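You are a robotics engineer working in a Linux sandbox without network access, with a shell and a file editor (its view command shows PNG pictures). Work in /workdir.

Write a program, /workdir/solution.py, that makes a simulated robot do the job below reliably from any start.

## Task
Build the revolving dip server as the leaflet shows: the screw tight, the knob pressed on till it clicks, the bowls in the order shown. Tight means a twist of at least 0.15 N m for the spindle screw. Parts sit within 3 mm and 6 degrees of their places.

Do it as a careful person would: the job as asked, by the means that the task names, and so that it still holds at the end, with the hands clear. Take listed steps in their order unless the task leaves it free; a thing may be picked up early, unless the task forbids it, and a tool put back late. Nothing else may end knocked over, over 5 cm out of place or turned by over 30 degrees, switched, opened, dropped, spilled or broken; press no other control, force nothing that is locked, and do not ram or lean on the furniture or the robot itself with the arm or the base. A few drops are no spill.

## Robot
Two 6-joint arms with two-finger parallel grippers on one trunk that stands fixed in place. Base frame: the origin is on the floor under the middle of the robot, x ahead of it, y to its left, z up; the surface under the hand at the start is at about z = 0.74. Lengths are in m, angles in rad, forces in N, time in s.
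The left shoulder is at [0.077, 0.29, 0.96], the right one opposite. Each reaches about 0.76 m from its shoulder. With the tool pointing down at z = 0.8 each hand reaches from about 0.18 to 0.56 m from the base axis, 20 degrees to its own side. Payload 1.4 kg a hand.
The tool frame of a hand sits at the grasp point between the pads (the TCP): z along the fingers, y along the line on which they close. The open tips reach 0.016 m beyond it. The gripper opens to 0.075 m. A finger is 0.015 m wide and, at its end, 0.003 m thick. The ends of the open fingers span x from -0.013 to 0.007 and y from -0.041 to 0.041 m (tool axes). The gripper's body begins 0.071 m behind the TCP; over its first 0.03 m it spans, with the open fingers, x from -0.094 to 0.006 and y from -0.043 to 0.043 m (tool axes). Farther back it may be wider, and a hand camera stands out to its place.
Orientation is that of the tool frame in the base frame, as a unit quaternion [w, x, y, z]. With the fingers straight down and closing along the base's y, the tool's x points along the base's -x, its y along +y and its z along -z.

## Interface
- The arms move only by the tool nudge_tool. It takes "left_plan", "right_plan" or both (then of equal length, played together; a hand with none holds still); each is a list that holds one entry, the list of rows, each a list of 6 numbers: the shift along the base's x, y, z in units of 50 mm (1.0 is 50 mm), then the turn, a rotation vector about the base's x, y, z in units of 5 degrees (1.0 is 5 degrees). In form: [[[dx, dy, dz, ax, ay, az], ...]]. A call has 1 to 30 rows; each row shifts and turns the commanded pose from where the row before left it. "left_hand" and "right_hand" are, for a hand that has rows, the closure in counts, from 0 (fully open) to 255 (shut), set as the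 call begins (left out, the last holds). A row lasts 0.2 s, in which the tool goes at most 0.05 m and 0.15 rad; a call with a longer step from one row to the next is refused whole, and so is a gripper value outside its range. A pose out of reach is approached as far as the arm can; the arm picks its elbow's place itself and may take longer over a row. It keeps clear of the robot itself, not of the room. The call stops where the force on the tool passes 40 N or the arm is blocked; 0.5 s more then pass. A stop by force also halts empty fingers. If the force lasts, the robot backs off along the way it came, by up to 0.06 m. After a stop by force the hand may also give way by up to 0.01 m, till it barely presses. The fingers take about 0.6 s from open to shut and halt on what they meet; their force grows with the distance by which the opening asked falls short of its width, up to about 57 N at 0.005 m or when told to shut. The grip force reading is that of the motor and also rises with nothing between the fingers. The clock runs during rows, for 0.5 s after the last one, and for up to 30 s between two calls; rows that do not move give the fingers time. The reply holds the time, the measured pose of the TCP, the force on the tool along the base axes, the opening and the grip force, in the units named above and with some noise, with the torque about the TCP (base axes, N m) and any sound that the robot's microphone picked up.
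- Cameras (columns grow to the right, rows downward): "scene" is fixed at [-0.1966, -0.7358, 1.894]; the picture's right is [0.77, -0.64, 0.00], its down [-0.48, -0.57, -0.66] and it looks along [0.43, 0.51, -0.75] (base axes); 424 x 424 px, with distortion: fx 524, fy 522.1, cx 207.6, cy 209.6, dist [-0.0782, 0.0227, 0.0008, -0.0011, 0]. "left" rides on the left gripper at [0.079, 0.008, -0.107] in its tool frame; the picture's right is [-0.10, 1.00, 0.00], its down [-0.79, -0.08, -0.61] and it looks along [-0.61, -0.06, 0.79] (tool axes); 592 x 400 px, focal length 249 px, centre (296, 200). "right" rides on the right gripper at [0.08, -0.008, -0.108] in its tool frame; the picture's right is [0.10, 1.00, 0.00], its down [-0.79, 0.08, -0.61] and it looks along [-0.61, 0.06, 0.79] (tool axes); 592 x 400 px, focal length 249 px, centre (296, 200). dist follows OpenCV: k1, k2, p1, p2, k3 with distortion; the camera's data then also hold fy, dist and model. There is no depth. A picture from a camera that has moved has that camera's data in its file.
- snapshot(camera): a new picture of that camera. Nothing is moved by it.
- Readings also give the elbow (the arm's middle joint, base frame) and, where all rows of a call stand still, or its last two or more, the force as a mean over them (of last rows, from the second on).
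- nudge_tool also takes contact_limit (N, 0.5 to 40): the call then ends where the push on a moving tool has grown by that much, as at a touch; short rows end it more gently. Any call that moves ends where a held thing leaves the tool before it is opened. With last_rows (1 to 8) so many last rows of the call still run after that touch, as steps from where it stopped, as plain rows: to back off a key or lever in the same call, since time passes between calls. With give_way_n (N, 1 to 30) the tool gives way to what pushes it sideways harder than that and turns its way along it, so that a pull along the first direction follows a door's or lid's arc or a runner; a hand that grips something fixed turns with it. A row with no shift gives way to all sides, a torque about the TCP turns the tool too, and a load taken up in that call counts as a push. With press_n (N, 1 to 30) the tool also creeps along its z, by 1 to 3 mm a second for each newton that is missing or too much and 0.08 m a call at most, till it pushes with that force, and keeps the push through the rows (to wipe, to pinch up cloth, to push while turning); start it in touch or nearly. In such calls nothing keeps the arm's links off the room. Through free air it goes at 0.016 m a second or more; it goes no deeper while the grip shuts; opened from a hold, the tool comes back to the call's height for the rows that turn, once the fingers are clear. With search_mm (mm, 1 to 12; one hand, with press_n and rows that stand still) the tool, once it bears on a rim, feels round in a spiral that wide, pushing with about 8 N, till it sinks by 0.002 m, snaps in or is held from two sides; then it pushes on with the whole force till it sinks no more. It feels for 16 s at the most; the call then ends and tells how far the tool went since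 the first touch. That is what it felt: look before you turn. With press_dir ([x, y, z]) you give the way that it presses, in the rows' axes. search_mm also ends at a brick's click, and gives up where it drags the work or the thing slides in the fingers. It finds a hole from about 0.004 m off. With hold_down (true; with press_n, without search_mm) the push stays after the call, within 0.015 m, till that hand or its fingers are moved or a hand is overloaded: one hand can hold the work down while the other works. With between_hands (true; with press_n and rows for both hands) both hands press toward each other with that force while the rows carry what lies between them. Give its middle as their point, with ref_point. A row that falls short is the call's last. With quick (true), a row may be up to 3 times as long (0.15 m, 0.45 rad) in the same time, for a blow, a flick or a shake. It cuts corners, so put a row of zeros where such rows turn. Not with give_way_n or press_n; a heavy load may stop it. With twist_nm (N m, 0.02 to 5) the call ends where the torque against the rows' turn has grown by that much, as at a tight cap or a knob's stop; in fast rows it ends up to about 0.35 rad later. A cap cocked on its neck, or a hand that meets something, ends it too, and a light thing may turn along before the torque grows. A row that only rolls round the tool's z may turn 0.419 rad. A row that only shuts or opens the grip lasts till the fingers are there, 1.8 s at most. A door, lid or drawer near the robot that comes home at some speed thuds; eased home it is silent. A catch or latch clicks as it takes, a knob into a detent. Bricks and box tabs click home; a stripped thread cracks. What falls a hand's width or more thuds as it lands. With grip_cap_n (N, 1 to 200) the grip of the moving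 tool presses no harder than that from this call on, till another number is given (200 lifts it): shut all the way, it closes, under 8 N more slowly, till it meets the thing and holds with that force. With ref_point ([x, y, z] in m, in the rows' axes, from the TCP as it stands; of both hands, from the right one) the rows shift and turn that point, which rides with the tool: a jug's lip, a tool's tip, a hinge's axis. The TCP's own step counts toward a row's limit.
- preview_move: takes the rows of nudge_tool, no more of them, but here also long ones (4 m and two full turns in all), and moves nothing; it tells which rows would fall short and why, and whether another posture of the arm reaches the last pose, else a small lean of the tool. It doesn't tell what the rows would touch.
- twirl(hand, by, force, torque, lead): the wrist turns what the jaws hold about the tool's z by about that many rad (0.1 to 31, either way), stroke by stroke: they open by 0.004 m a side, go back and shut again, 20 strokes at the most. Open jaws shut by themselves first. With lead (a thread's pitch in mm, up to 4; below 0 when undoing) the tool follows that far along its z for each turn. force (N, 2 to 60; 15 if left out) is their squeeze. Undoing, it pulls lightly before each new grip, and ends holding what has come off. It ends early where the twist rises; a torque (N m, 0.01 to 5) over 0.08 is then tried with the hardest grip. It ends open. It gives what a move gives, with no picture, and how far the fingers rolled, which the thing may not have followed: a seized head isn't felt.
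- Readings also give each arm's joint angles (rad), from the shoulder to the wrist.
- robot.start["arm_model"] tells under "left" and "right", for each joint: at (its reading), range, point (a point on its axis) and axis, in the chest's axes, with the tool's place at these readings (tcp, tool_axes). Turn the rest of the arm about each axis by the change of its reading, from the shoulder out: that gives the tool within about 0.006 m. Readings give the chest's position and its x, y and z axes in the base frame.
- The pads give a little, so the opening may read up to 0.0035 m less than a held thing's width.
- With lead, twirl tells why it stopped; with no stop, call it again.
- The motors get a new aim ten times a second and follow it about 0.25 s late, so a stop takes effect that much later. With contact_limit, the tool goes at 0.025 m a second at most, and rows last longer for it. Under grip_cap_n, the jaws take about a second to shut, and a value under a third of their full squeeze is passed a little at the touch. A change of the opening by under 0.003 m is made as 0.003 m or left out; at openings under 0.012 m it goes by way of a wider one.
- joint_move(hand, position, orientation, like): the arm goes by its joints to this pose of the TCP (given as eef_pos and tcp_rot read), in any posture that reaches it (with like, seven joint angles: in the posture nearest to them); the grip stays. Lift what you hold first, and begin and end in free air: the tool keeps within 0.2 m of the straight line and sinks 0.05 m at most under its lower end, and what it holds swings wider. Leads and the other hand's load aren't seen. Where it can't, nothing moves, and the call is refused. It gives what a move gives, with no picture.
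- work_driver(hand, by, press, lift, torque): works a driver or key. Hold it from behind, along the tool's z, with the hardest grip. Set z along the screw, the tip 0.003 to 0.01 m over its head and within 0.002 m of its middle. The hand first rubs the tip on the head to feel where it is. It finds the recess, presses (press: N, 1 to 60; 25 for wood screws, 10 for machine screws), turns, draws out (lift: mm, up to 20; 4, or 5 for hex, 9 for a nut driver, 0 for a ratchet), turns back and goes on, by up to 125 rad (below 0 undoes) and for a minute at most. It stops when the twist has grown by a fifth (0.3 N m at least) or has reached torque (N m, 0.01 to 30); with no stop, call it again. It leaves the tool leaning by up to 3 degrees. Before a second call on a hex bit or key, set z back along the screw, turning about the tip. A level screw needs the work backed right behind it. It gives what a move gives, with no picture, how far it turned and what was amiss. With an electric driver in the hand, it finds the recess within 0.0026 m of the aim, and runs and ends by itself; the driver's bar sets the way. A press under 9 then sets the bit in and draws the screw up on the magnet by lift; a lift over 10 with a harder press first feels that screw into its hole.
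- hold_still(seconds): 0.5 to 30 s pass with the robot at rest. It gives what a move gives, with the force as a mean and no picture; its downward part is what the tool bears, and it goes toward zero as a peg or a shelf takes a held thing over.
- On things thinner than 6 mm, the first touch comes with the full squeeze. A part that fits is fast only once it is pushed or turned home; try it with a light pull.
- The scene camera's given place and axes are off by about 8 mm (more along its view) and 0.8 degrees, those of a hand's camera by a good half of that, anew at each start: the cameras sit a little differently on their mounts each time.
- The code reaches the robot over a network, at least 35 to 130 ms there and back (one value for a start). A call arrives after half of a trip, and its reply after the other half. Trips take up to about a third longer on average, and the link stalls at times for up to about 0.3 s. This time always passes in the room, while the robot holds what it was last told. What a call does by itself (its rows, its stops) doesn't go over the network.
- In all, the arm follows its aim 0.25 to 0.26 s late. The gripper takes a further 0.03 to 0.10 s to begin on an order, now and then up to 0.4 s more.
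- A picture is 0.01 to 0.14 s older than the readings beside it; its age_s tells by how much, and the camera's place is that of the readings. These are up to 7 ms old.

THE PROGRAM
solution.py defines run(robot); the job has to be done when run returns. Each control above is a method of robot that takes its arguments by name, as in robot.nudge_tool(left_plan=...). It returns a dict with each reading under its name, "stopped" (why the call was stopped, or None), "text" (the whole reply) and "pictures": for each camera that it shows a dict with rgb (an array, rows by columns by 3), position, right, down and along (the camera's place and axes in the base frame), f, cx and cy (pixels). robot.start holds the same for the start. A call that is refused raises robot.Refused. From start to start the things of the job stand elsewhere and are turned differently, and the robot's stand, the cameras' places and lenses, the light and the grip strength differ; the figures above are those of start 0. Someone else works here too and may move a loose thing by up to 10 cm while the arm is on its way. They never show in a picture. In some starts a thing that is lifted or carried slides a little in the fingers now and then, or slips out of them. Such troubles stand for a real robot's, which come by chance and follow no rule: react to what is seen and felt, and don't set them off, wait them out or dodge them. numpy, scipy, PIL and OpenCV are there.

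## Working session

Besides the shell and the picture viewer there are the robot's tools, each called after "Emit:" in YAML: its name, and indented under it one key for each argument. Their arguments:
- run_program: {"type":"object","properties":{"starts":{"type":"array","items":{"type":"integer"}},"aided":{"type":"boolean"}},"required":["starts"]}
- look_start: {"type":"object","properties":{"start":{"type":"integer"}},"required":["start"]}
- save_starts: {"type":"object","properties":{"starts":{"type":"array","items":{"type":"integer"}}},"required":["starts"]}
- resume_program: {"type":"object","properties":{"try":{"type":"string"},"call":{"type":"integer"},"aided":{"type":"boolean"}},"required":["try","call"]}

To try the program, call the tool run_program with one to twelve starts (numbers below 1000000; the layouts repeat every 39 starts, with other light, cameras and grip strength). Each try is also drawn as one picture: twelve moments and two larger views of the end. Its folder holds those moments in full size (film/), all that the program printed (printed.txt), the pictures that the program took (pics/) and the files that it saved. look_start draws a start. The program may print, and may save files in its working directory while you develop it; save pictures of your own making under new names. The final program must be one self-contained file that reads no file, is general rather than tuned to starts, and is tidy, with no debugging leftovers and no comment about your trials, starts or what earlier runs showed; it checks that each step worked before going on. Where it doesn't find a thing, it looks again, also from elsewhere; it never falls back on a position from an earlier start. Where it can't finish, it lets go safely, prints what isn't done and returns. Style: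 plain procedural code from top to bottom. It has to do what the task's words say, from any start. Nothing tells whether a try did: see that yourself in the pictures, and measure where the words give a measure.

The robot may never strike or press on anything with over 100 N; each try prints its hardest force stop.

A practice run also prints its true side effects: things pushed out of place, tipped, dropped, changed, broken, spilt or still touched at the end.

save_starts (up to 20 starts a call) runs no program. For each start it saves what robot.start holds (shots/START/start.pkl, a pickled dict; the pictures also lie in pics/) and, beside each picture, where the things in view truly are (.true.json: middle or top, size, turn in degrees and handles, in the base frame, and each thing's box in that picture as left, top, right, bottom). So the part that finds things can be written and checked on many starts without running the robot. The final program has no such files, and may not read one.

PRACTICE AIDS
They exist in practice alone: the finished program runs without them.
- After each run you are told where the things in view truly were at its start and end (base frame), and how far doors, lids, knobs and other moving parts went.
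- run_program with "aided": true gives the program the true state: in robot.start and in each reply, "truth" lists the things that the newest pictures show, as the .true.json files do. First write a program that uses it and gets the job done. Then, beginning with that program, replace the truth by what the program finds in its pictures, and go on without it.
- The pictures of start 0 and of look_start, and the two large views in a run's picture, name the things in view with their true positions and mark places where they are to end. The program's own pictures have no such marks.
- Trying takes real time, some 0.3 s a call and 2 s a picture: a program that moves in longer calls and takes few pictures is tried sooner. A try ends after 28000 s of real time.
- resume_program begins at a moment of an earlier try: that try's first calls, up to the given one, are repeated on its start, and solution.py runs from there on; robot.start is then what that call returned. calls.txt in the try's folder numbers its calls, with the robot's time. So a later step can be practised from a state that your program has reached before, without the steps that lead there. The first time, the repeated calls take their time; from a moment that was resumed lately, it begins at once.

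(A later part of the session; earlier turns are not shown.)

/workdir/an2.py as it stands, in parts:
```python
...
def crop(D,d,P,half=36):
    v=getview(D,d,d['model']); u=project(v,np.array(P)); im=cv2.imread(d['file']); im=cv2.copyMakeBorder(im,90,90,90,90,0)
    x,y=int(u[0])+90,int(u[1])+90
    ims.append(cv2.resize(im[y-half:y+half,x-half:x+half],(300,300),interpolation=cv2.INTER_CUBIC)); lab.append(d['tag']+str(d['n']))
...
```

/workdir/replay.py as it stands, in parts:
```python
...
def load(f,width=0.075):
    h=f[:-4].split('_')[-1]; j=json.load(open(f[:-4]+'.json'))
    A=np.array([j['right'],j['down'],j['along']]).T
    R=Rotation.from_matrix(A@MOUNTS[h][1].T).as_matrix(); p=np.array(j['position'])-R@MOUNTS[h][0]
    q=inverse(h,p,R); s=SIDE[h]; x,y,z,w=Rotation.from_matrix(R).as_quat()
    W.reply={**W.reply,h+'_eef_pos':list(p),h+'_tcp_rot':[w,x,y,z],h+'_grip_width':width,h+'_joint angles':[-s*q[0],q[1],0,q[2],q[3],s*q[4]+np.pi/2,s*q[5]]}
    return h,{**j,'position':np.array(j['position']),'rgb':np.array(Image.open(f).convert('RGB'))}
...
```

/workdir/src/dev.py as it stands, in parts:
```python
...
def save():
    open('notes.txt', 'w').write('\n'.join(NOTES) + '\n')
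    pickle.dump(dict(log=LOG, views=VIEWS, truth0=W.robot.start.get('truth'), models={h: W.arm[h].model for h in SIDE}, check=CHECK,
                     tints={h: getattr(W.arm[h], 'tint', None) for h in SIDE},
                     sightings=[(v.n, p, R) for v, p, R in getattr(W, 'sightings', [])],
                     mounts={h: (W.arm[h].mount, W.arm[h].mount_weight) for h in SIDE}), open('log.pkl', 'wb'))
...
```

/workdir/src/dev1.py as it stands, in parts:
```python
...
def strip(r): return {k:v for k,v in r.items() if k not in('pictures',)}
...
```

Emit:
run_program:
  starts: [2090,2064,2052,2053,2054,2055,2056,2057,2058,2059]

```text
start 2090: the program ran to its end; ended at 1623 s after 1054 calls; force stops 0; side effects: none; picture: runs/050_start2090/film.png
truly, at the start (base frame, m): server base middle [0.573, 0.042, 0.772], turned -98.0 degrees; ball glide middle [0.478, 0.473, 0.759], turned -86.0 degrees; ball glide middle [0.553, 0.215, 0.759], turned 12.0 degrees; ball glide middle [0.475, 0.319, 0.759], turned 84.0 degrees; ball glide middle [0.452, 0.272, 0.759], turned 174.0 degrees; ball glide middle [0.423, 0.48, 0.759], turned -79.0 degrees; ball glide middle [0.463, 0.388, 0.759], turned 115.0 degrees; spindle bush middle [0.455, -0.14, 0.772], turned -90.0 degrees; server top middle [0.618, 0.355, 0.765], turned -90.0 degrees; stepped washer middle [0.455, -0.21, 0.759], turned -90.0 degrees; walnut dip bowl middle [0.62, -0.245, 0.764], turned -90.0 degrees; cherry dip bowl middle [0.535, -0.152, 0.764], turned -63.0 degrees; purpleheart dip bowl middle [0.653, -0.159, 0.764], turned 22.0 degrees; oak dip bowl middle [0.449, -0.351, 0.764], turned -131.0 degrees; padauk dip bowl middle [0.705, -0.245, 0.764], turned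 -90.0 degrees; spindle screw middle [0.492, -0.261, 0.754], turned 113.0 degrees
truly, at the end (base frame, m): server base middle [0.474, 0.05, 0.772], turned -74.0 degrees; server top middle [0.474, 0.05, 0.791], turned -123.0 degrees; stepped washer middle [0.474, 0.049, 0.81], turned -74.0 degrees; walnut dip bowl middle [0.494, 0.128, 0.796], turned 11.0 degrees; cherry dip bowl middle [0.407, 0.093, 0.796], turned -19.0 degrees; purpleheart dip bowl middle [0.413, -0.001, 0.796], turned 50.0 degrees; oak dip bowl middle [0.503, -0.024, 0.796], turned -101.0 degrees; padauk dip bowl middle [0.554, 0.055, 0.796], turned -44.0 degrees; spindle screw middle [0.474, 0.05, 0.809], turned 179.0 degrees; dome knob middle [0.474, 0.05, 0.815], turned -55.0 degrees; blue tee hex key middle [0.532, -0.29, 0.797], turned -90.0 degrees; first server parts board middle [0.58, 0.35, 0.744], turned -90.0 degrees; second server parts board middle [0.58, -0.24, 0.764], turned -90.0 degrees
The dip server is built.

start 2064: the program ran to its end; ended at 1379 s after 887 calls; force stops 0; side effects: none; picture: runs/050_start2064/film.png
truly, at the start (base frame, m): server base middle [0.63, 0.06, 0.772], turned -10.0 degrees; ball glide middle [0.457, 0.472, 0.759], turned 167.0 degrees; ball glide middle [0.442, 0.404, 0.759], turned -84.0 degrees; ball glide middle [0.448, 0.347, 0.759], turned -84.0 degrees; ball glide middle [0.442, 0.302, 0.759], turned -43.0 degrees; ball glide middle [0.47, 0.252, 0.759], turned 73.0 degrees; ball glide middle [0.57, 0.296, 0.759], turned 7.0 degrees; spindle bush middle [0.437, -0.107, 0.772], turned 95.0 degrees; server top middle [0.631, 0.471, 0.765], turned -81.0 degrees; stepped washer middle [0.459, -0.213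, 0.759], turned -93.0 degrees; walnut dip bowl middle [0.615, -0.324, 0.764], turned -140.0 degrees; cherry dip bowl middle [0.711, -0.374, 0.764], turned 7.0 degrees; purpleheart dip bowl middle [0.711, -0.171, 0.764], turned -93.0 degrees; oak dip bowl middle [0.552, -0.124, 0.764], turned -56.0 degrees; padauk dip bowl middle [0.464, -0.314, 0.764], turned 171.0 degrees; spindle screw middle [0.47, -0.255, 0.754], turned 177.0 degrees
truly, at the end (base frame, m): server base middle [0.474, 0.051, 0.772], turned -2.0 degrees; server top middle [0.474, 0.051, 0.791], turned -129.0 degrees; stepped washer middle [0.474, 0.052, 0.81], turned -42.0 degrees; walnut dip bowl middle [0.502, 0.126, 0.796], turned -110.0 degrees; cherry dip bowl middle [0.411, 0.102, 0.796], turned 47.0 degrees; purpleheart dip bowl middle [0.407, 0.008, 0.796], turned -64.0 degrees; oak dip bowl middle [0.495, -0.026, 0.796], turned -42.0 degrees; padauk dip bowl middle [0.555, 0.047, 0.796], turned -159.0 degrees; spindle screw middle [0.474, 0.051, 0.809], turned 32.0 degrees; dome knob middle [0.474, 0.051, 0.815], turned 96.0 degrees; blue tee hex key middle [0.532, -0.297, 0.797], turned -93.0 degrees; first server parts board middle [0.585, 0.362, 0.744], turned -84.0 degrees; second server parts board middle [0.582, -0.25, 0.764], turned -93.0 degrees
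The dip server is built.

start 2052: the program ran to its end; ended at 1432 s after 907 calls; force stops 0; side effects: none; picture: runs/050_start2052/film.png
truly, at the start (base frame, m): server base middle [0.545, -0.047, 0.772], turned 125.0 degrees; ball glide middle [0.541, 0.139, 0.759], turned 84.0 degrees; ball glide middle [0.294, 0.33, 0.751], turned -89.0 degrees; ball glide middle [0.375, 0.27, 0.759], turned -10.0 degrees; ball glide middle [0.362, 0.208, 0.759], turned -123.0 degrees; ball glide middle [0.354, 0.163, 0.759], turned -165.0 degrees; ball glide middle [0.438, 0.13, 0.759], turned -146.0 degrees; spindle bush middle [0.332, -0.211, 0.772], turned 136.0 degrees; server top middle [0.56, 0.346, 0.765], turned -56.0 degrees; stepped washer middle [0.355, -0.31, 0.759], turned -90.0 degrees; walnut dip bowl middle [0.443, -0.301, 0.764], turned 43.0 degrees; cherry dip bowl middle [0.601, -0.476, 0.764], turned -26.0 degrees; purpleheart dip bowl middle [0.605, -0.255, 0.764], turned -90.0 degrees; oak dip bowl middle [0.513, -0.433, 0.764], turned 178.0 degrees; padauk dip bowl middle [0.568, -0.351, 0.764], turned -13.0 degrees; spindle screw middle [0.353, -0.426, 0.754], turned -153.0 degrees
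truly, at the end (base frame, m): server base middle [0.382, 0.011, 0.772], turned 126.0 degrees; server top middle [0.383, 0.011, 0.791], turned -100.0 degrees; stepped washer middle [0.383, 0.011, 0.81], turned -96.0 degrees; cherry dip bowl middle [0.304, 0.027, 0.796], turned 19.0 degrees; purpleheart dip bowl middle [0.344, -0.058, 0.796], turned -46.0 degrees; oak dip bowl middle [0.438, -0.046, 0.796], turned -152.0 degrees; padauk dip bowl middle [0.455, 0.046, 0.796], turned 62.0 degrees; spindle screw middle [0.382, 0.011, 0.809], turned 26.0 degrees; dome knob middle [0.383, 0.011, 0.815], turned -137.0 degrees; blue tee hex key middle [0.432, -0.39, 0.797], turned -90.0 degrees; second server parts board middle [0.48, -0.34, 0.764], turned -90.0 degrees; first server parts board middle [0.48, 0.25, 0.744], turned -90.0 degrees; workshop drawing middle [0.34, 0.78, 0.88], its own corners [[0.428, 0.686, 0.88], [0.399, 0.894, 0.88], [0.252, 0.874, 0.88], [0.281, 0.666, 0.88]], 100% lying open; finishing pyramid middle [0.569, 0.657, 0.9], turned 90.0 degrees; finishing pyramid middle [0.566, 0.726, 0.9], turned 115.0 degrees
The dip server is built.

start 2053: the program ran to its end; ended at 1528 s after 995 calls; force stops 0; side effects: none; picture: runs/050_start2053/film.png
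truly, at the start (base frame, m): server base middle [0.495, -0.037, 0.772], turned -151.0 degrees; ball glide middle [0.467, 0.129, 0.759], turned -149.0 degrees; ball glide middle [0.405, 0.382, 0.759], turned 43.0 degrees; ball glide middle [0.463, 0.266, 0.759], turned 100.0 degrees; ball glide middle [0.61, 0.142, 0.759], turned -77.0 degrees; ball glide middle [0.416, 0.154, 0.759], turned 163.0 degrees; ball glide middle [0.452, 0.214, 0.759], turned -163.0 degrees; spindle bush middle [0.613, -0.229, 0.772], turned -8.0 degrees; server top middle [0.601, 0.281, 0.765], turned -85.0 degrees; stepped washer middle [0.405, -0.31, 0.759], turned -90.0 degrees; walnut dip bowl middle [0.572, -0.317, 0.764], turned -23.0 degrees; cherry dip bowl middle [0.495, -0.477, 0.764], turned -12.0 degrees; purpleheart dip bowl middle [0.683, -0.236, 0.764], turned -133.0 degrees; oak dip bowl middle [0.57, -0.435, 0.764], turned -90.0 degrees; padauk dip bowl middle [0.655, -0.369, 0.764], turned 24.0 degrees; spindle screw middle [0.44, -0.317, 0.754], turned 136.0 degrees
truly, at the end (base frame, m): server base middle [0.43, 0.018, 0.772], turned -154.0 degrees; server top middle [0.43, 0.019, 0.791], turned -128.0 degrees; stepped washer middle [0.431, 0.019, 0.81], turned -61.0 degrees; walnut dip bowl middle [0.457, 0.094, 0.796], turned 67.0 degrees; cherry dip bowl middle [0.367, 0.069, 0.796], turned 81.0 degrees; purpleheart dip bowl middle [0.363, -0.025, 0.796], turned -89.0 degrees; oak dip bowl middle [0.452, -0.058, 0.796], turned -77.0 degrees; padauk dip bowl middle [0.51, 0.017, 0.796], turned 86.0 degrees; spindle screw middle [0.43, 0.018, 0.809], turned 29.0 degrees; dome knob middle [0.43, 0.019, 0.815], turned -52.0 degrees; blue tee hex key middle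 [0.482, -0.39, 0.797], turned -90.0 degrees; second server parts board middle [0.53, -0.34, 0.764], turned -90.0 degrees; first server parts board middle [0.564, 0.273, 0.744], turned -85.0 degrees; workshop drawing middle [0.39, 0.78, 0.88], its own corners [[0.478, 0.686, 0.88], [0.449, 0.894, 0.88], [0.302, 0.874, 0.88], [0.331, 0.666, 0.88]], 100% lying open; finishing pyramid middle [0.619, 0.657, 0.9], turned 90.0 degrees
The dip server is built.

start 2054: the program ran to its end; ended at 1542 s after 983 calls; force stops 0; side effects: none; picture: runs/050_start2054/film.png
truly, at the start (base frame, m): server base middle [0.573, 0.133, 0.772], turned -12.0 degrees; ball glide middle [0.366, 0.523, 0.759], turned 150.0 degrees; ball glide middle [0.34, 0.476, 0.759], turned -81.0 degrees; ball glide middle [0.359, 0.44, 0.759], turned -113.0 degrees; ball glide middle [0.622, 0.324, 0.759], turned 151.0 degrees; ball glide middle [0.37, 0.328, 0.759], turned 5.0 degrees; ball glide middle [0.422, 0.311, 0.759], turned -81.0 degrees; spindle bush middle [0.424, -0.104, 0.772], turned 178.0 degrees; server top middle [0.522, 0.452, 0.765], turned -81.0 degrees; stepped washer middle [0.355, -0.16, 0.759], turned -90.0 degrees; walnut dip bowl middle [0.484, -0.208, 0.764], turned 0.0 degrees; cherry dip bowl middle [0.547, -0.304, 0.764], turned 51.0 degrees; purpleheart dip bowl middle [0.507, -0.065, 0.764], turned -58.0 degrees; oak dip bowl middle [0.367, -0.325, 0.764], turned 94.0 degrees; padauk dip bowl middle [0.605, -0.195, 0.764], turned -90.0 degrees; spindle screw middle [0.397, -0.248, 0.754], turned -18.0 degrees
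truly, at the end (base frame, m): server base middle [0.416, 0.057, 0.772], turned 19.0 degrees; server top middle [0.417, 0.056, 0.791], turned -128.0 degrees; walnut dip bowl middle [0.444, 0.132, 0.796], turned 31.0 degrees; cherry dip bowl middle [0.353, 0.106, 0.796], turned 80.0 degrees; purpleheart dip bowl middle [0.351, 0.012, 0.796], turned 14.0 degrees; oak dip bowl middle [0.439, -0.019, 0.796], turned 137.0 degrees; padauk dip bowl middle [0.496, 0.054, 0.796], turned -76.0 degrees; dome knob middle [0.417, 0.056, 0.815], turned 154.0 degrees; blue tee hex key middle [0.431, -0.24, 0.797], turned -81.0 degrees; first server parts board middle [0.485, 0.441, 0.744], turned -81.0 degrees; second server parts board middle [0.48, -0.19, 0.764], turned -90.0 degrees
The dip server is built.

start 2055: the program ran to its end; ended at 1685 s after 1161 calls; force stops 0; side effects: none; picture: runs/050_start2055/film.png
truly, at the start (base frame, m): server base middle [0.47, 0.109, 0.772], turned -10.0 degrees; ball glide middle [0.436, 0.323, 0.759], turned -39.0 degrees; ball glide middle [0.609, 0.234, 0.751], turned -1.0 degrees; ball glide middle [0.386, 0.518, 0.759], turned 142.0 degrees; ball glide middle [0.509, 0.316, 0.759], turned 16.0 degrees; ball glide middle [0.504, 0.261, 0.759], turned -161.0 degrees; ball glide middle [0.383, 0.289, 0.759], turned -84.0 degrees; spindle bush middle [0.323, -0.085, 0.772], turned -149.0 degrees; server top middle [0.576, 0.511, 0.765], turned 35.0 degrees; stepped washer middle [0.355, -0.16, 0.759], turned -90.0 degrees; walnut dip bowl middle [0.502, -0.214, 0.764], turned -40.0 degrees; cherry dip bowl middle [0.605, -0.285, 0.764], turned -90.0 degrees; purpleheart dip bowl middle [0.61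, -0.089, 0.764], turned -172.0 degrees; oak dip bowl middle [0.401, -0.071, 0.764], turned -146.0 degrees; padauk dip bowl middle [0.605, -0.195, 0.764], turned -90.0 degrees; spindle screw middle [0.426, -0.159, 0.754], turned 68.0 degrees
truly, at the end (base frame, m): server base middle [0.394, 0.074, 0.772], turned 9.0 degrees; server top middle [0.394, 0.075, 0.791], turned -12.0 degrees; stepped washer middle [0.393, 0.075, 0.81], turned -94.0 degrees; walnut dip bowl middle [0.454, 0.129, 0.796], turned -85.0 degrees; cherry dip bowl middle [0.362, 0.149, 0.796], turned -31.0 degrees; purpleheart dip bowl middle [0.314, 0.067, 0.796], turned -124.0 degrees; oak dip bowl middle [0.377, -0.003, 0.796], turned -177.0 degrees; padauk dip bowl middle [0.463, 0.035, 0.796], turned -60.0 degrees; spindle screw middle [0.394, 0.074, 0.809], turned -137.0 degrees; dome knob middle [0.394, 0.075, 0.814], turned -1.0 degrees; blue tee hex key middle [0.432, -0.24, 0.797], turned -90.0 degrees; first server parts board middle [0.527, 0.399, 0.744], turned -92.0 degrees; second server parts board middle [0.48, -0.19, 0.764], turned -90.0 degrees
The dip server is built.

start 2056: the program ran to its end; ended at 1309 s after 845 calls; force stops 0; side effects: none; picture: runs/050_start2056/film.png
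truly, at the start (base frame, m): server base middle [0.558, 0.036, 0.772], turned -82.0 degrees; ball glide middle [0.388, 0.459, 0.759], turned -92.0 degrees; ball glide middle [0.393, 0.414, 0.759], turned -114.0 degrees; ball glide middle [0.403, 0.345, 0.759], turned -145.0 degrees; ball glide middle [0.402, 0.277, 0.759], turned 155.0 degrees; ball glide middle [0.38, 0.229, 0.759], turned -92.0 degrees; ball glide middle [0.435, 0.224, 0.759], turned -92.0 degrees; spindle bush middle [0.375, -0.137, 0.772], turned 80.0 degrees; server top middle [0.6, 0.324, 0.765], turned -2.0 degrees; stepped washer middle [0.405, -0.21, 0.759], turned -90.0 degrees; walnut dip bowl middle [0.57, -0.245, 0.764], turned -90.0 degrees; cherry dip bowl middle [0.603, -0.333, 0.764], turned 19.0 degrees; purpleheart dip bowl middle [0.664, -0.149, 0.764], turned 157.0 degrees; oak dip bowl middle [0.423, -0.362, 0.764], turned 21.0 degrees; padauk dip bowl middle [0.655, -0.245, 0.764], turned -90.0 degrees; spindle screw middle [0.482, -0.221, 0.754], turned -143.0 degrees
truly, at the end (base frame, m): server base middle [0.426, 0.055, 0.772], turned -51.0 degrees; server top middle [0.427, 0.056, 0.791], turned -33.0 degrees; stepped washer middle [0.426, 0.056, 0.81], turned -73.0 degrees; purpleheart dip bowl middle [0.384, -0.011, 0.796], turned -176.0 degrees; oak dip bowl middle [0.478, -0.006, 0.796], turned 93.0 degrees; padauk dip bowl middle [0.501, 0.085, 0.796], turned -32.0 degrees; spindle screw middle [0.426, 0.055, 0.809], turned 3.0 degrees; dome knob middle [0.427, 0.056, 0.815], turned -107.0 degrees; blue tee hex key middle [0.482, -0.29, 0.797], turned -90.0 degrees; first server parts board middle [0.522, 0.339, 0.744], turned -92.0 degrees; second server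 parts board middle [0.53, -0.24, 0.764], turned -90.0 degrees
The dip server is built.

start 2057: the program ran to its end; ended at 1418 s after 894 calls; force stops 0; side effects: none; picture: runs/050_start2057/film.png
truly, at the start (base frame, m): server base middle [0.553, 0.048, 0.772], turned -95.0 degrees; ball glide middle [0.528, 0.228, 0.759], turned -172.0 degrees; ball glide middle [0.414, 0.427, 0.759], turned -6.0 degrees; ball glide middle [0.396, 0.355, 0.759], turned -91.0 degrees; ball glide middle [0.676, 0.261, 0.759], turned -146.0 degrees; ball glide middle [0.381, 0.254, 0.759], turned -91.0 degrees; ball glide middle [0.457, 0.216, 0.759], turned -124.0 degrees; spindle bush middle [0.446, -0.106, 0.772], turned 26.0 degrees; server top middle [0.607, 0.452, 0.765], turned 122.0 degrees; stepped washer middle [0.405, -0.21, 0.759], turned -90.0 degrees; walnut dip bowl middle [0.475, -0.179, 0.764], turned -158.0 degrees; cherry dip bowl middle [0.393, -0.35, 0.764], turned 166.0 degrees; purpleheart dip bowl middle [0.473, -0.374, 0.764], turned 15.0 degrees; oak dip bowl middle [0.57, -0.335, 0.764], turned -90.0 degrees; padauk dip bowl middle [0.644, -0.326, 0.764], turned -5.0 degrees; spindle screw middle [0.436, -0.281, 0.754], turned 97.0 degrees
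truly, at the end (base frame, m): server base middle [0.421, 0.048, 0.772], turned -74.0 degrees; server top middle [0.421, 0.049, 0.791], turned 79.0 degrees; stepped washer middle [0.421, 0.049, 0.81], turned -82.0 degrees; walnut dip bowl middle [0.459, 0.119, 0.796], turned -144.0 degrees; cherry dip bowl middle [0.366, 0.108, 0.796], turned -135.0 degrees; purpleheart dip bowl middle [0.348, 0.015, 0.796], turned 88.0 degrees; oak dip bowl middle [0.431, -0.031, 0.796], turned -78.0 degrees; padauk dip bowl middle [0.499, 0.033, 0.796], turned 53.0 degrees; spindle screw middle [0.421, 0.048, 0.809], turned -33.0 degrees; dome knob middle [0.421, 0.049, 0.815], turned -60.0 degrees; blue tee hex key middle [0.483, -0.29, 0.797], turned -84.0 degrees; first server parts board middle [0.534, 0.352, 0.744], turned -91.0 degrees; second server parts board middle [0.53, -0.24, 0.764], turned -90.0 degrees
The dip server is built.

start 2058: the program ran to its end; ended at 1301 s after 858 calls; force stops 0; side effects: none; picture: runs/050_start2058/film.png
truly, at the start (base frame, m): server base middle [0.476, 0.12, 0.772], turned -9.0 degrees; ball glide middle [0.333, 0.527, 0.759], turned -101.0 degrees; ball glide middle [0.353, 0.433, 0.759], turned -105.0 degrees; ball glide middle [0.339, 0.392, 0.759], turned -89.0 degrees; ball glide middle [0.341, 0.315, 0.759], turned 21.0 degrees; ball glide middle [0.341, 0.277, 0.759], turned -89.0 degrees; ball glide middle [0.396, 0.275, 0.759], turned -89.0 degrees; spindle bush middle [0.294, -0.04, 0.75], turned -119.0 degrees; server top middle [0.574, 0.405, 0.765], turned -89.0 degrees; stepped washer middle [0.355, -0.16, 0.759], turned -90.0 degrees; walnut dip bowl middle [0.537, -0.14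, 0.764], turned 176.0 degrees; cherry dip bowl middle [0.354, -0.294, 0.764], turned -127.0 degrees; purpleheart dip bowl middle [0.603, -0.32, 0.764], turned -138.0 degrees; oak dip bowl middle [0.467, -0.326, 0.764], turned -172.0 degrees; padauk dip bowl middle [0.605, -0.195, 0.764], turned -90.0 degrees; spindle screw middle [0.442, -0.129, 0.754], turned 165.0 degrees
truly, at the end (base frame, m): server base middle [0.392, 0.072, 0.772], turned 8.0 degrees; server top middle [0.393, 0.072, 0.791], turned -141.0 degrees; walnut dip bowl middle [0.436, 0.14, 0.796], turned -153.0 degrees; cherry dip bowl middle [0.342, 0.135, 0.796], turned -95.0 degrees; purpleheart dip bowl middle [0.318, 0.044, 0.796], turned -81.0 degrees; oak dip bowl middle [0.397, -0.008, 0.796], turned -144.0 degrees; padauk dip bowl middle [0.47, 0.052, 0.796], turned -93.0 degrees; dome knob middle [0.393, 0.072, 0.815], turned -20.0 degrees; blue tee hex key middle [0.432, -0.24, 0.797], turned -90.0 degrees; first server parts board middle [0.477, 0.395, 0.744], turned -89.0 degrees; second server parts board middle [0.48, -0.19, 0.764], turned -90.0 degrees
The dip server is built.

start 2059: the program ran to its end; ended at 1522 s after 1011 calls; force stops 0; side effects: none; picture: runs/050_start2059/film.png
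truly, at the start (base frame, m): server base middle [0.453, 0.054, 0.772], turned -20.0 degrees; ball glide middle [0.303, 0.486, 0.759], turned -92.0 degrees; ball glide middle [0.316, 0.426, 0.759], turned -99.0 degrees; ball glide middle [0.3, 0.371, 0.759], turned -92.0 degrees; ball glide middle [0.509, 0.26, 0.759], turned -29.0 degrees; ball glide middle [0.291, 0.233, 0.759], turned 133.0 degrees; ball glide middle [0.388, 0.267, 0.759], turned 134.0 degrees; spindle bush middle [0.28, -0.322, 0.772], turned 83.0 degrees; server top middle [0.503, 0.463, 0.765], turned 139.0 degrees; stepped washer middle [0.305, -0.21, 0.759], turned -90.0 degrees; walnut dip bowl middle [0.459, -0.219, 0.764], turned -84.0 degrees; cherry dip bowl middle [0.584, -0.365, 0.764], turned -25.0 degrees; purpleheart dip bowl middle [0.585, -0.128, 0.764], turned 143.0 degrees; oak dip bowl middle [0.407, -0.367, 0.764], turned 179.0 degrees; padauk dip bowl middle [0.543, -0.22, 0.764], turned 76.0 degrees; spindle screw middle [0.517, -0.289, 0.754], turned -44.0 degrees
truly, at the end (base frame, m): server base middle [0.412, 0.049, 0.772], turned -9.0 degrees; server top middle [0.413, 0.049, 0.791], turned 91.0 degrees; stepped washer middle [0.413, 0.048, 0.81], turned -81.0 degrees; walnut dip bowl middle [0.437, 0.126, 0.796], turned 7.0 degrees; cherry dip bowl middle [0.347, 0.095, 0.796], turned 20.0 degrees; purpleheart dip bowl middle [0.349, 0.002, 0.796], turned 173.0 degrees; oak dip bowl middle [0.438, -0.027, 0.796], turned 152.0 degrees; padauk dip bowl middle [0.493, 0.05, 0.796], turned 135.0 degrees; spindle screw middle [0.412, 0.049, 0.809], turned -75.0 degrees; dome knob middle [0.413, 0.049, 0.814], turned -62.0 degrees; blue tee hex key middle [0.382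, -0.29, 0.797], turned -90.0 degrees; first server parts board middle [0.438, 0.367, 0.744], turned -92.0 degrees; second server parts board middle [0.43, -0.24, 0.764], turned -90.0 degrees
The dip server is built.
```

```bash
cd /workdir; cat > ends.py <<'E'
import sys,glob
from PIL import Image, ImageDraw
ds=sorted(glob.glob('runs/%s_*'%sys.argv[1]))
M=Image.new('RGB',(592*3,290*((len(ds)+2)//3)))
for i,d in enumerate(ds):
    fs=sorted(glob.glob(d+'/pics/*.png'),key=lambda f:int(f.split('/')[-1].split('_')[0]))
    a=Image.open(fs[-1]).convert('RGB').crop((0,0,592,288)); ImageDraw.Draw(a).text((5,5),d[5:],fill=(255,0,0))
    M.paste(a,(592*(i%3),290*(i//3)))
M.save('/tmp/ends.png')
E
python3 ends.py 050
```

```text
(no output)
```

View /tmp/ends.png

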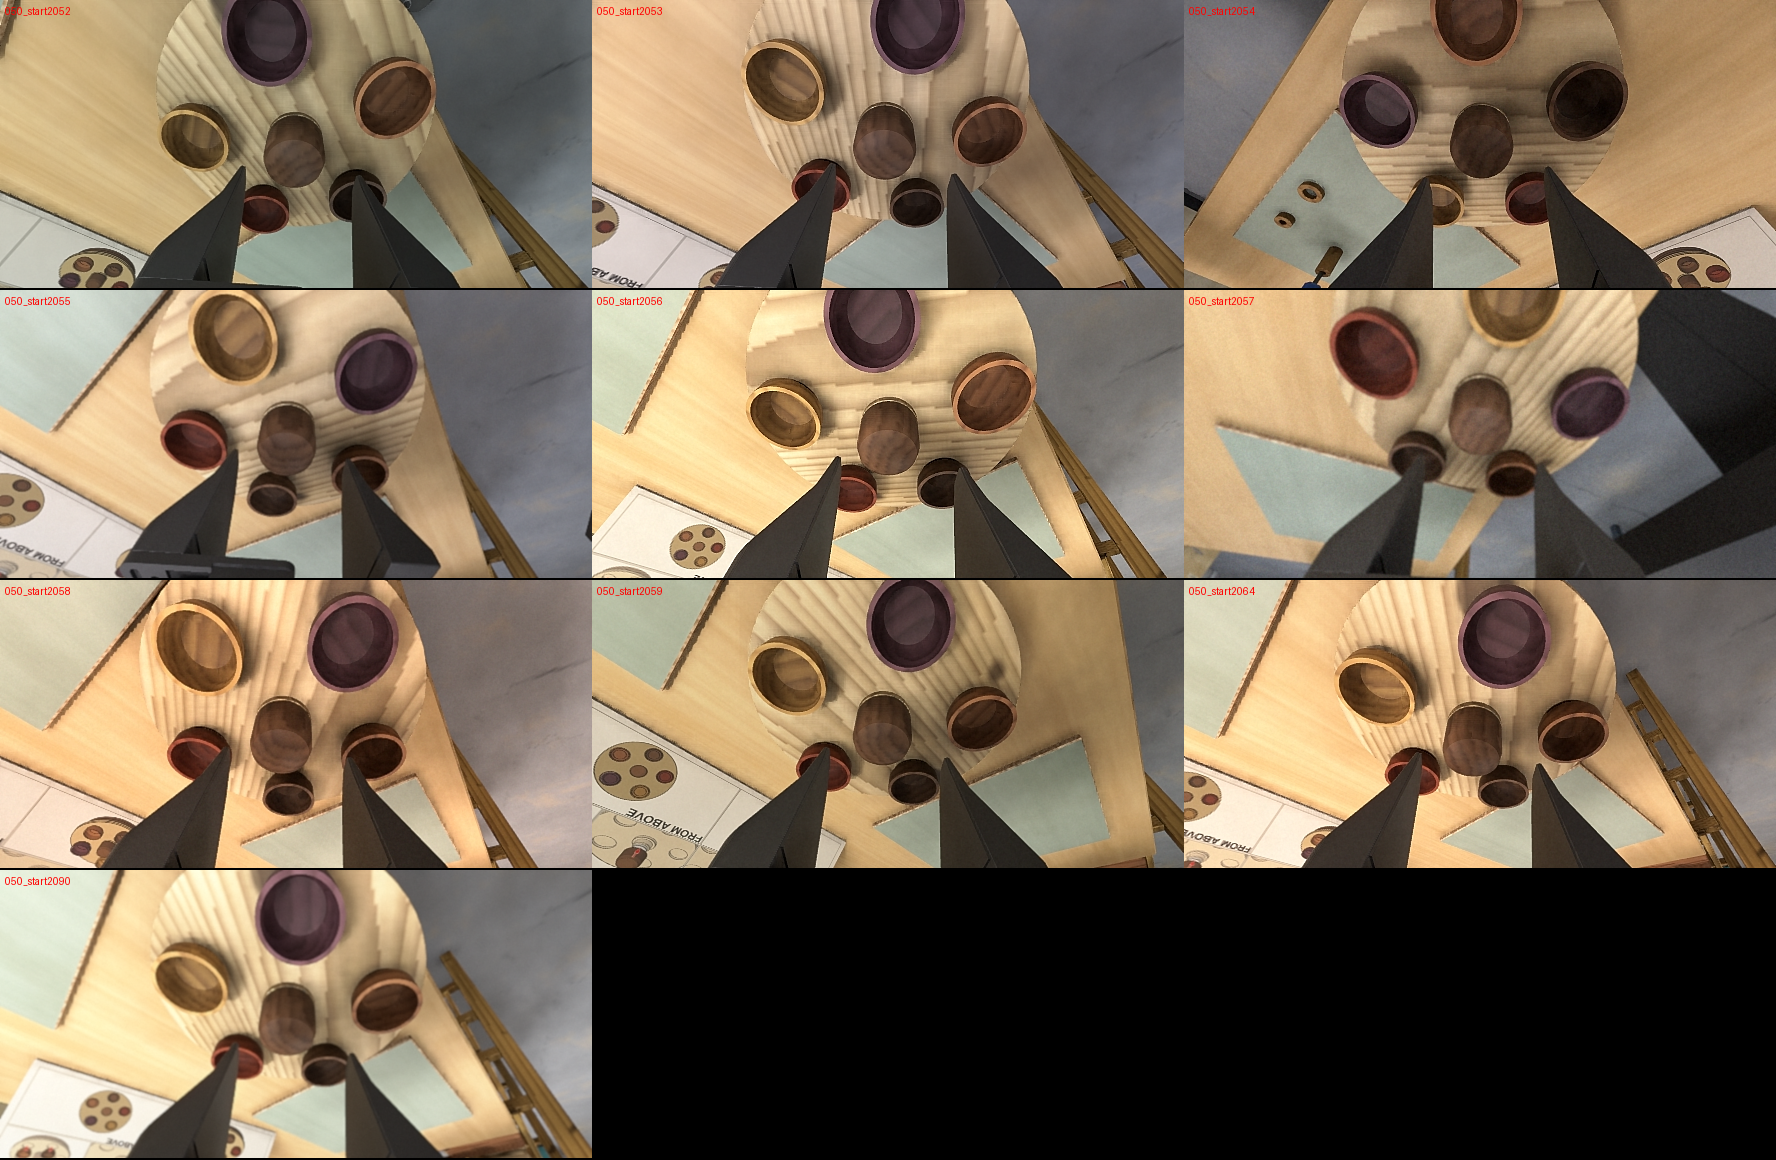

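```bash
cd /workdir; python3 - <<'E'
import glob,json,numpy as np
for d in sorted(glob.glob('runs/050_*')):
    fs=sorted(glob.glob(d+'/pics/*.json'),key=lambda f:int(f.split('/')[-1].split('_')[0]))
    fs=[f for f in fs if not f.split('/')[-1].startswith('000') and 'true' not in f]
    z=[(int(f.split('/')[-1].split('_')[0]),json.load(open(f))['position'][2]) for f in fs]
    runs=[];cur=[]
    for n,h in z+[(0,0)]:
        if h>0.985: cur.append(n)
        else:
            if len(cur)>=8: runs.append((cur[0],cur[-1],len(cur)))
            cur=[]
    print(d[5:],len(fs),runs)
E
```

```text
050_start2052 167 [(66, 97, 9), (114, 142, 9)]
050_start2053 182 [(43, 69, 8), (91, 119, 9), (157, 217, 19)]
050_start2054 183 [(41, 66, 8), (532, 554, 8)]
050_start2055 216 [(40, 69, 9), (96, 120, 8), (701, 751, 17)]
050_start2056 153 []
050_start2057 165 [(104, 128, 8)]
050_start2058 157 [(40, 69, 9), (96, 121, 8)]
050_start2059 192 [(40, 69, 9), (93, 121, 9), (156, 216, 19)]
050_start2064 159 []
050_start2090 190 []
```

```bash
cd /workdir; cat > strip.py <<'E'
import sys,glob
from PIL import Image, ImageDraw
rows=[]
for spec in sys.argv[1:]:
    d,a,b=spec.split(':')
    fs=sorted(glob.glob(f'runs/{d}/pics/*.png'),key=lambda f:int(f.split('/')[-1].split('_')[0]))
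    rows.append([f for f in fs if int(a)<=int(f.split('/')[-1].split('_')[0])<=int(b)][-6:])
M=Image.new('RGB',(6*320,220*len(rows)))
for j,r in enumerate(rows):
    for i,f in enumerate(r):
        im=Image.open(f).convert('RGB').crop((96,0,496,275)).resize((320,220)); ImageDraw.Draw(im).text((3,3),f.split('/')[1][-4:]+' '+f.split('/')[-1],fill=(255,0,0)); M.paste(im,(320*i,220*j))
M.save('/tmp/strip.png')
E
python3 strip.py 050_start2053:120:161 050_start2059:120:160 050_start2054:470:533 050_start2055:640:702; python3 - <<'E'
import glob,json
for d in ('050_start2090','050_start2054','050_start2055'):
    fs=sorted(glob.glob('/workdir/runs/'+d+'/pics/*.json'),key=lambda f:int(f.split('/')[-1].split('_')[0]))
    print(d,' '.join('%s%s:%d'%(f.split('/')[-1].split('_')[0],f.split('_')[-1][0],json.load(open(f))['position'][2]*100) for f in fs[3:]))
E
```

```text
050_start2090 008l:101 013r:101 018l:100 021l:95 025l:95 029l:94 032l:92 036l:94 039l:95 043l:103 046l:106 050l:105 053l:106 057l:107 061l:106 064l:102 068l:96 073r:93 077r:92 081r:93 084r:94 088r:93 091r:93 095r:102 098r:105 102r:104 105r:106 109r:107 112r:106 116r:104 119r:96 124l:95 130l:88 145l:101 151l:87 162l:88 166l:89 171l:86 175l:85 180l:89 186l:90 194l:89 199l:90 202l:88 205l:88 209l:87 215l:90 220l:90 230l:89 234l:90 237l:89 242l:87 247l:91 252l:89 261l:88 267l:89 272l:87 276l:86 281l:89 287l:87 296l:87 302l:88 307l:86 310l:86 314l:84 320l:87 325l:86 333l:85 338l:87 343l:84 346l:84 350l:83 355l:87 359l:98 365r:88 374r:88 379r:93 384r:91 391r:86 396r:90 399r:97 405l:93 410l:87 422l:88 428l:91 434l:87 441l:97 445l:97 451r:86 458r:86 462r:92 467r:89 470r:89 474r:90 477r:89 482r:91 487r:89 496r:88 509r:82 517r:82 532l:81 538r:88 547r:88 559r:92 574r:98 577r:94 580r:102 583r:105 586r:104 589r:106 592r:107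 595r:107 598r:104 601r:96 606l:96 609l:103 612l:106 615l:105 618l:105 621l:106 624l:106 627l:101 630l:95 637r:87 645r:87 657r:92 666r:91 670r:86 675r:84 678r:84 682r:82 687r:85 693l:93 704l:94 714l:94 728l:93 740l:93 754l:93 765l:93 776l:93 788l:93 800l:93 813l:93 826l:93 838l:93 853l:93 864l:93 873l:95 879r:84 891r:82 904r:87 913r:86 918r:94 923r:92 929r:89 937r:93 942r:83 952r:82 956r:86 961r:84 965r:82 970r:86 975r:88 985r:87 991r:91 996r:89 1001r:89 1005r:88 1010r:91 1015r:85 1023r:84 1027r:88 1032r:86 1036r:85 1041r:88 1046r:86 1055r:85 1060r:90 1063r:88 1067r:87 1072r:90 1077r:83 1086r:82 1091r:87 1094r:85 1099r:85 1103r:84 1109r:87 1112r:96 1115r:96
050_start2054 008l:101 013r:101 018l:100 022l:97 026l:96 030l:95 033l:93 037l:95 041l:99 044l:103 048l:106 052l:106 055l:106 059l:107 063l:106 066l:102 070l:94 075r:93 079r:95 083r:96 087r:92 090r:91 094r:93 097r:99 101r:104 104r:102 108r:106 112r:106 115r:107 119r:104 122r:96 127l:96 133l:90 148l:102 154l:88 164l:88 168l:90 174l:88 178l:86 184l:90 189l:90 197l:89 201l:91 206l:89 210l:87 215l:91 221l:90 229l:90 235l:91 240l:89 246l:89 250l:88 255l:91 260l:91 268l:89 274l:91 277l:89 281l:88 286l:91 292l:89 302l:89 308l:90 313l:88 317l:87 322l:90 328l:87 338l:85 343l:87 347l:85 351l:83 356l:87 363r:89 373r:89 377r:95 383r:93 388r:93 391r:93 398r:89 403r:92 406r:98 410r:97 415l:95 420l:90 431l:91 438l:94 444l:90 452l:98 455l:98 461r:86 468r:86 473r:93 478r:90 482r:90 486r:89 491r:92 497r:80 500r:101 503r:94 506r:100 509r:104 512r:103 515r:107 519r:107 522r:107 525r:104 528r:97 532l:98 535l:103 538l:106 541l:106 544l:106 548l:107 551l:106 554l:102 557l:94 564r:91 573r:89 584r:82 594r:81 609l:81 618l:82 622l:99 626l:97 630l:95 635l:98 641l:95 656l:94 667l:94 680l:94 693l:94 705l:94 718l:94 730l:94 741l:94 753l:94 764l:94 778l:94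 789l:94 798l:95 803l:90 814l:89 818l:96 822l:94 828l:91 837l:95 843r:86 851r:85 855r:89 860r:87 865r:87 871r:87 875r:86 880r:89 885r:89 892r:88 897r:93 900r:91 904r:90 909r:93 914r:88 923r:87 927r:91 932r:89 936r:88 941r:91 946r:88 956r:88 961r:92 964r:89 969r:89 972r:89 977r:88 982r:92 987r:92 997r:91 1011l:89 1021l:88 1026l:92 1029l:90 1034l:90 1038l:88 1043l:92 1046l:99
050_start2055 008l:101 013r:101 018l:100 022l:98 025l:99 029l:98 033l:93 036l:98 040l:100 043l:105 047l:107 051l:107 054l:107 058l:107 062l:107 065l:104 069l:101 074r:96 078r:93 082r:94 085r:93 089r:94 092r:97 096r:104 099r:106 103r:105 106r:107 110r:107 113r:107 117r:105 120r:102 125l:97 131l:93 147l:103 153l:91 164l:90 168l:92 172l:89 176l:88 181l:91 187l:91 198l:90 202l:92 205l:90 210l:90 214l:88 219l:91 225l:91 234l:90 240l:92 244l:90 248l:88 254l:91 259l:90 270l:89 274l:91 280l:89 283l:89 287l:88 292l:91 297l:89 308l:89 312l:90 318l:88 323l:88 326l:88 330l:87 336l:90 341l:84 346l:83 352l:82 362l:81 376l:93 384l:91 396l:88 407l:88 411l:90 416l:88 420l:87 426l:90 431l:92 441l:91 445l:97 451l:95 455l:94 460l:92 468l:93 471l:99 475l:92 481l:86 493l:89 501l:91 505l:91 511l:87 518l:99 521l:99 528r:86 535r:87 539r:92 542r:89 547r:89 552r:89 558r:89 561r:89 567r:90 571r:89 576r:91 581r:80 589r:79 594r:100 599r:98 602r:98 606r:97 613r:98 619r:97 624r:98 629r:97 634r:98 637r:98 641r:97 646r:98 650r:97 657r:97 663r:97 668r:98 673r:97 677r:97 682r:98 685r:96 688r:96 691r:97 695r:98 698r:98 701r:103 704r:106 707r:104 710r:106 713r:107 716r:106 719r:105 722r:101 726l:101 729l:106 733l:107 736l:107 739l:107 742l:107 745l:107 748l:104 751l:98 757l:84 764l:84 768l:101 773l:99 777l:97 782l:99 788l:94 802l:94 816l:93 830l:93 843l:93 855l:93 867l:93 880l:93 893l:93 907l:93 921l:93 935l:93 949l:92 960l:93 974l:93 983l:95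 989r:89 1001r:88 1005r:96 1010r:94 1015r:94 1020r:94 1026r:91 1036r:95 1041r:87 1052r:86 1056r:90 1059r:87 1064r:88 1069r:87 1072r:88 1076r:87 1081r:90 1086r:90 1096r:90 1100r:94 1104r:91 1108r:90 1113r:93 1119r:86 1129r:85 1133r:89 1137r:87 1141r:86 1146r:89 1151r:87 1159r:86 1164r:90 1169r:88 1174r:88 1179r:88 1183r:87 1188r:90 1193r:86 1203r:85 1209r:89 1212r:87 1216r:86 1221r:89 1224r:96
```

View /tmp/strip.png

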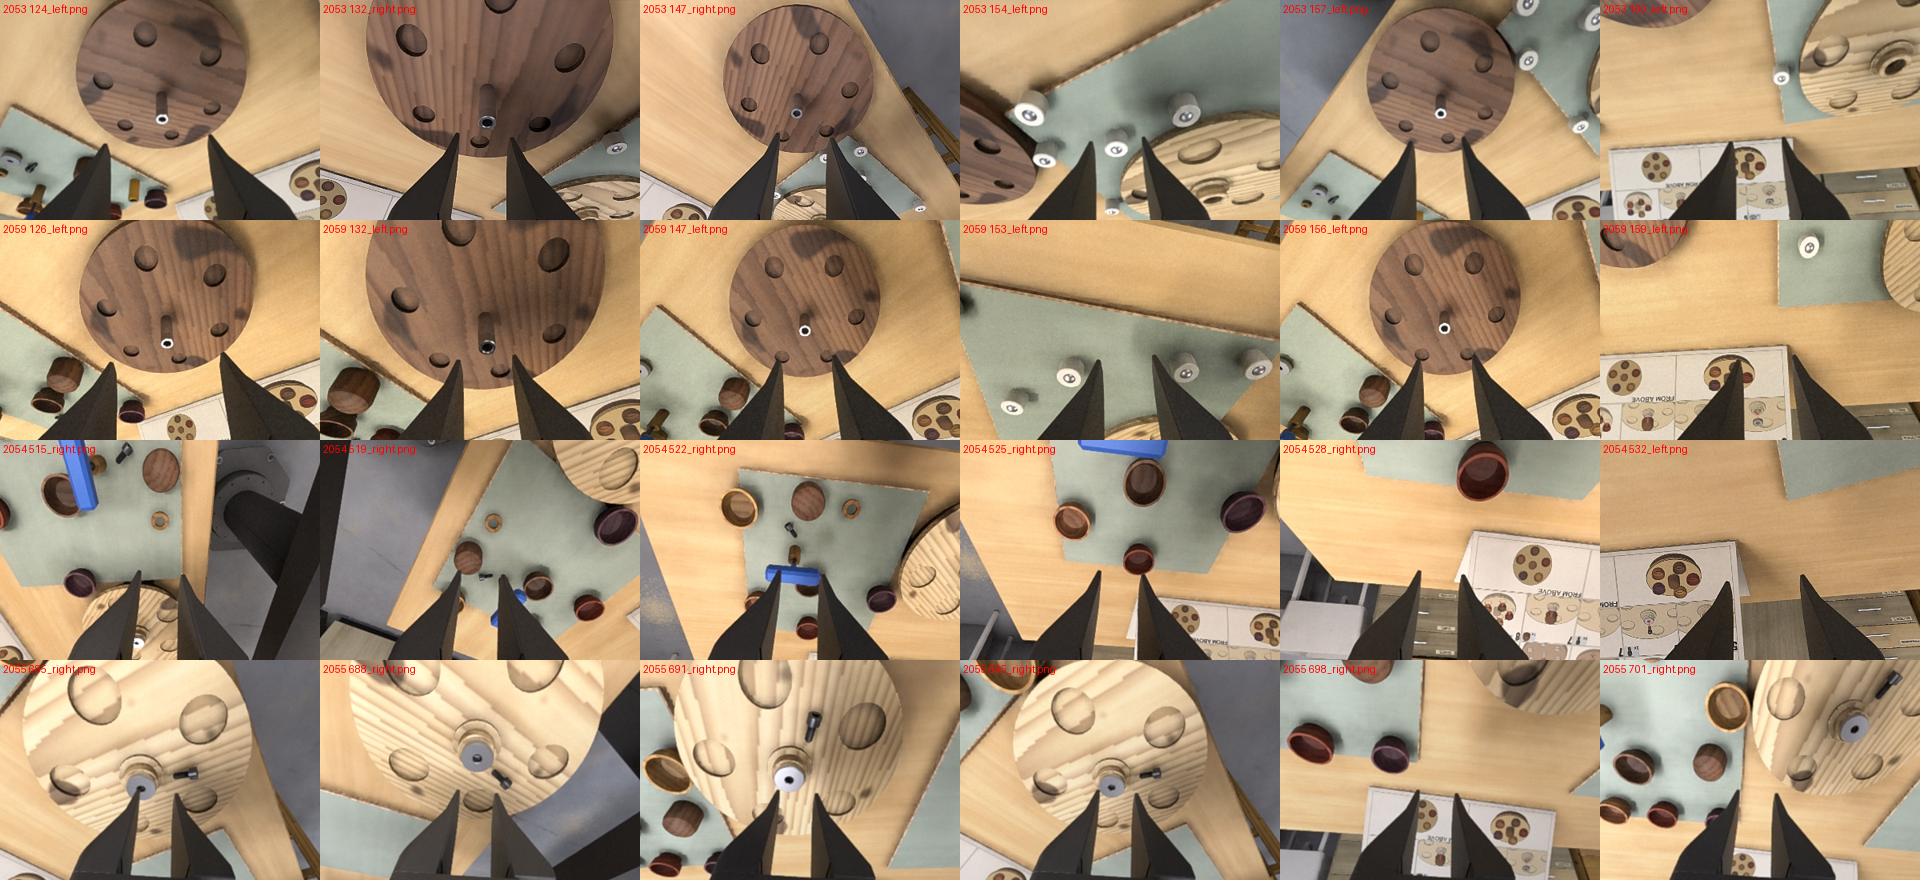

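```bash
cd /workdir; python3 - <<'E'
import glob
from PIL import Image, ImageDraw
L=[('2055',n) for n in (581,589,594,599,602,606,613,619,624,629,634,641,650,657,663,668,673,677,682,685)]+[('2090',n) for n in (487,496,509,517,532,538,547,559,574,577)]+[('2054',n) for n in (491,497)]
M=Image.new('RGB',(8*240,4*250))
for i,(s,n) in enumerate(L):
    f=glob.glob(f'runs/050_start{s}/pics/{n}_*.png')[0]
    im=Image.open(f).convert('RGB').crop((206,60,386,248)).resize((240,250),Image.LANCZOS); ImageDraw.Draw(im).text((3,3),f'{s} {n}',fill=(255,0,0)); M.paste(im,(240*(i%8),250*(i//8)))
M.save('/tmp/strip.png')
E
```

```text
(no output)
```

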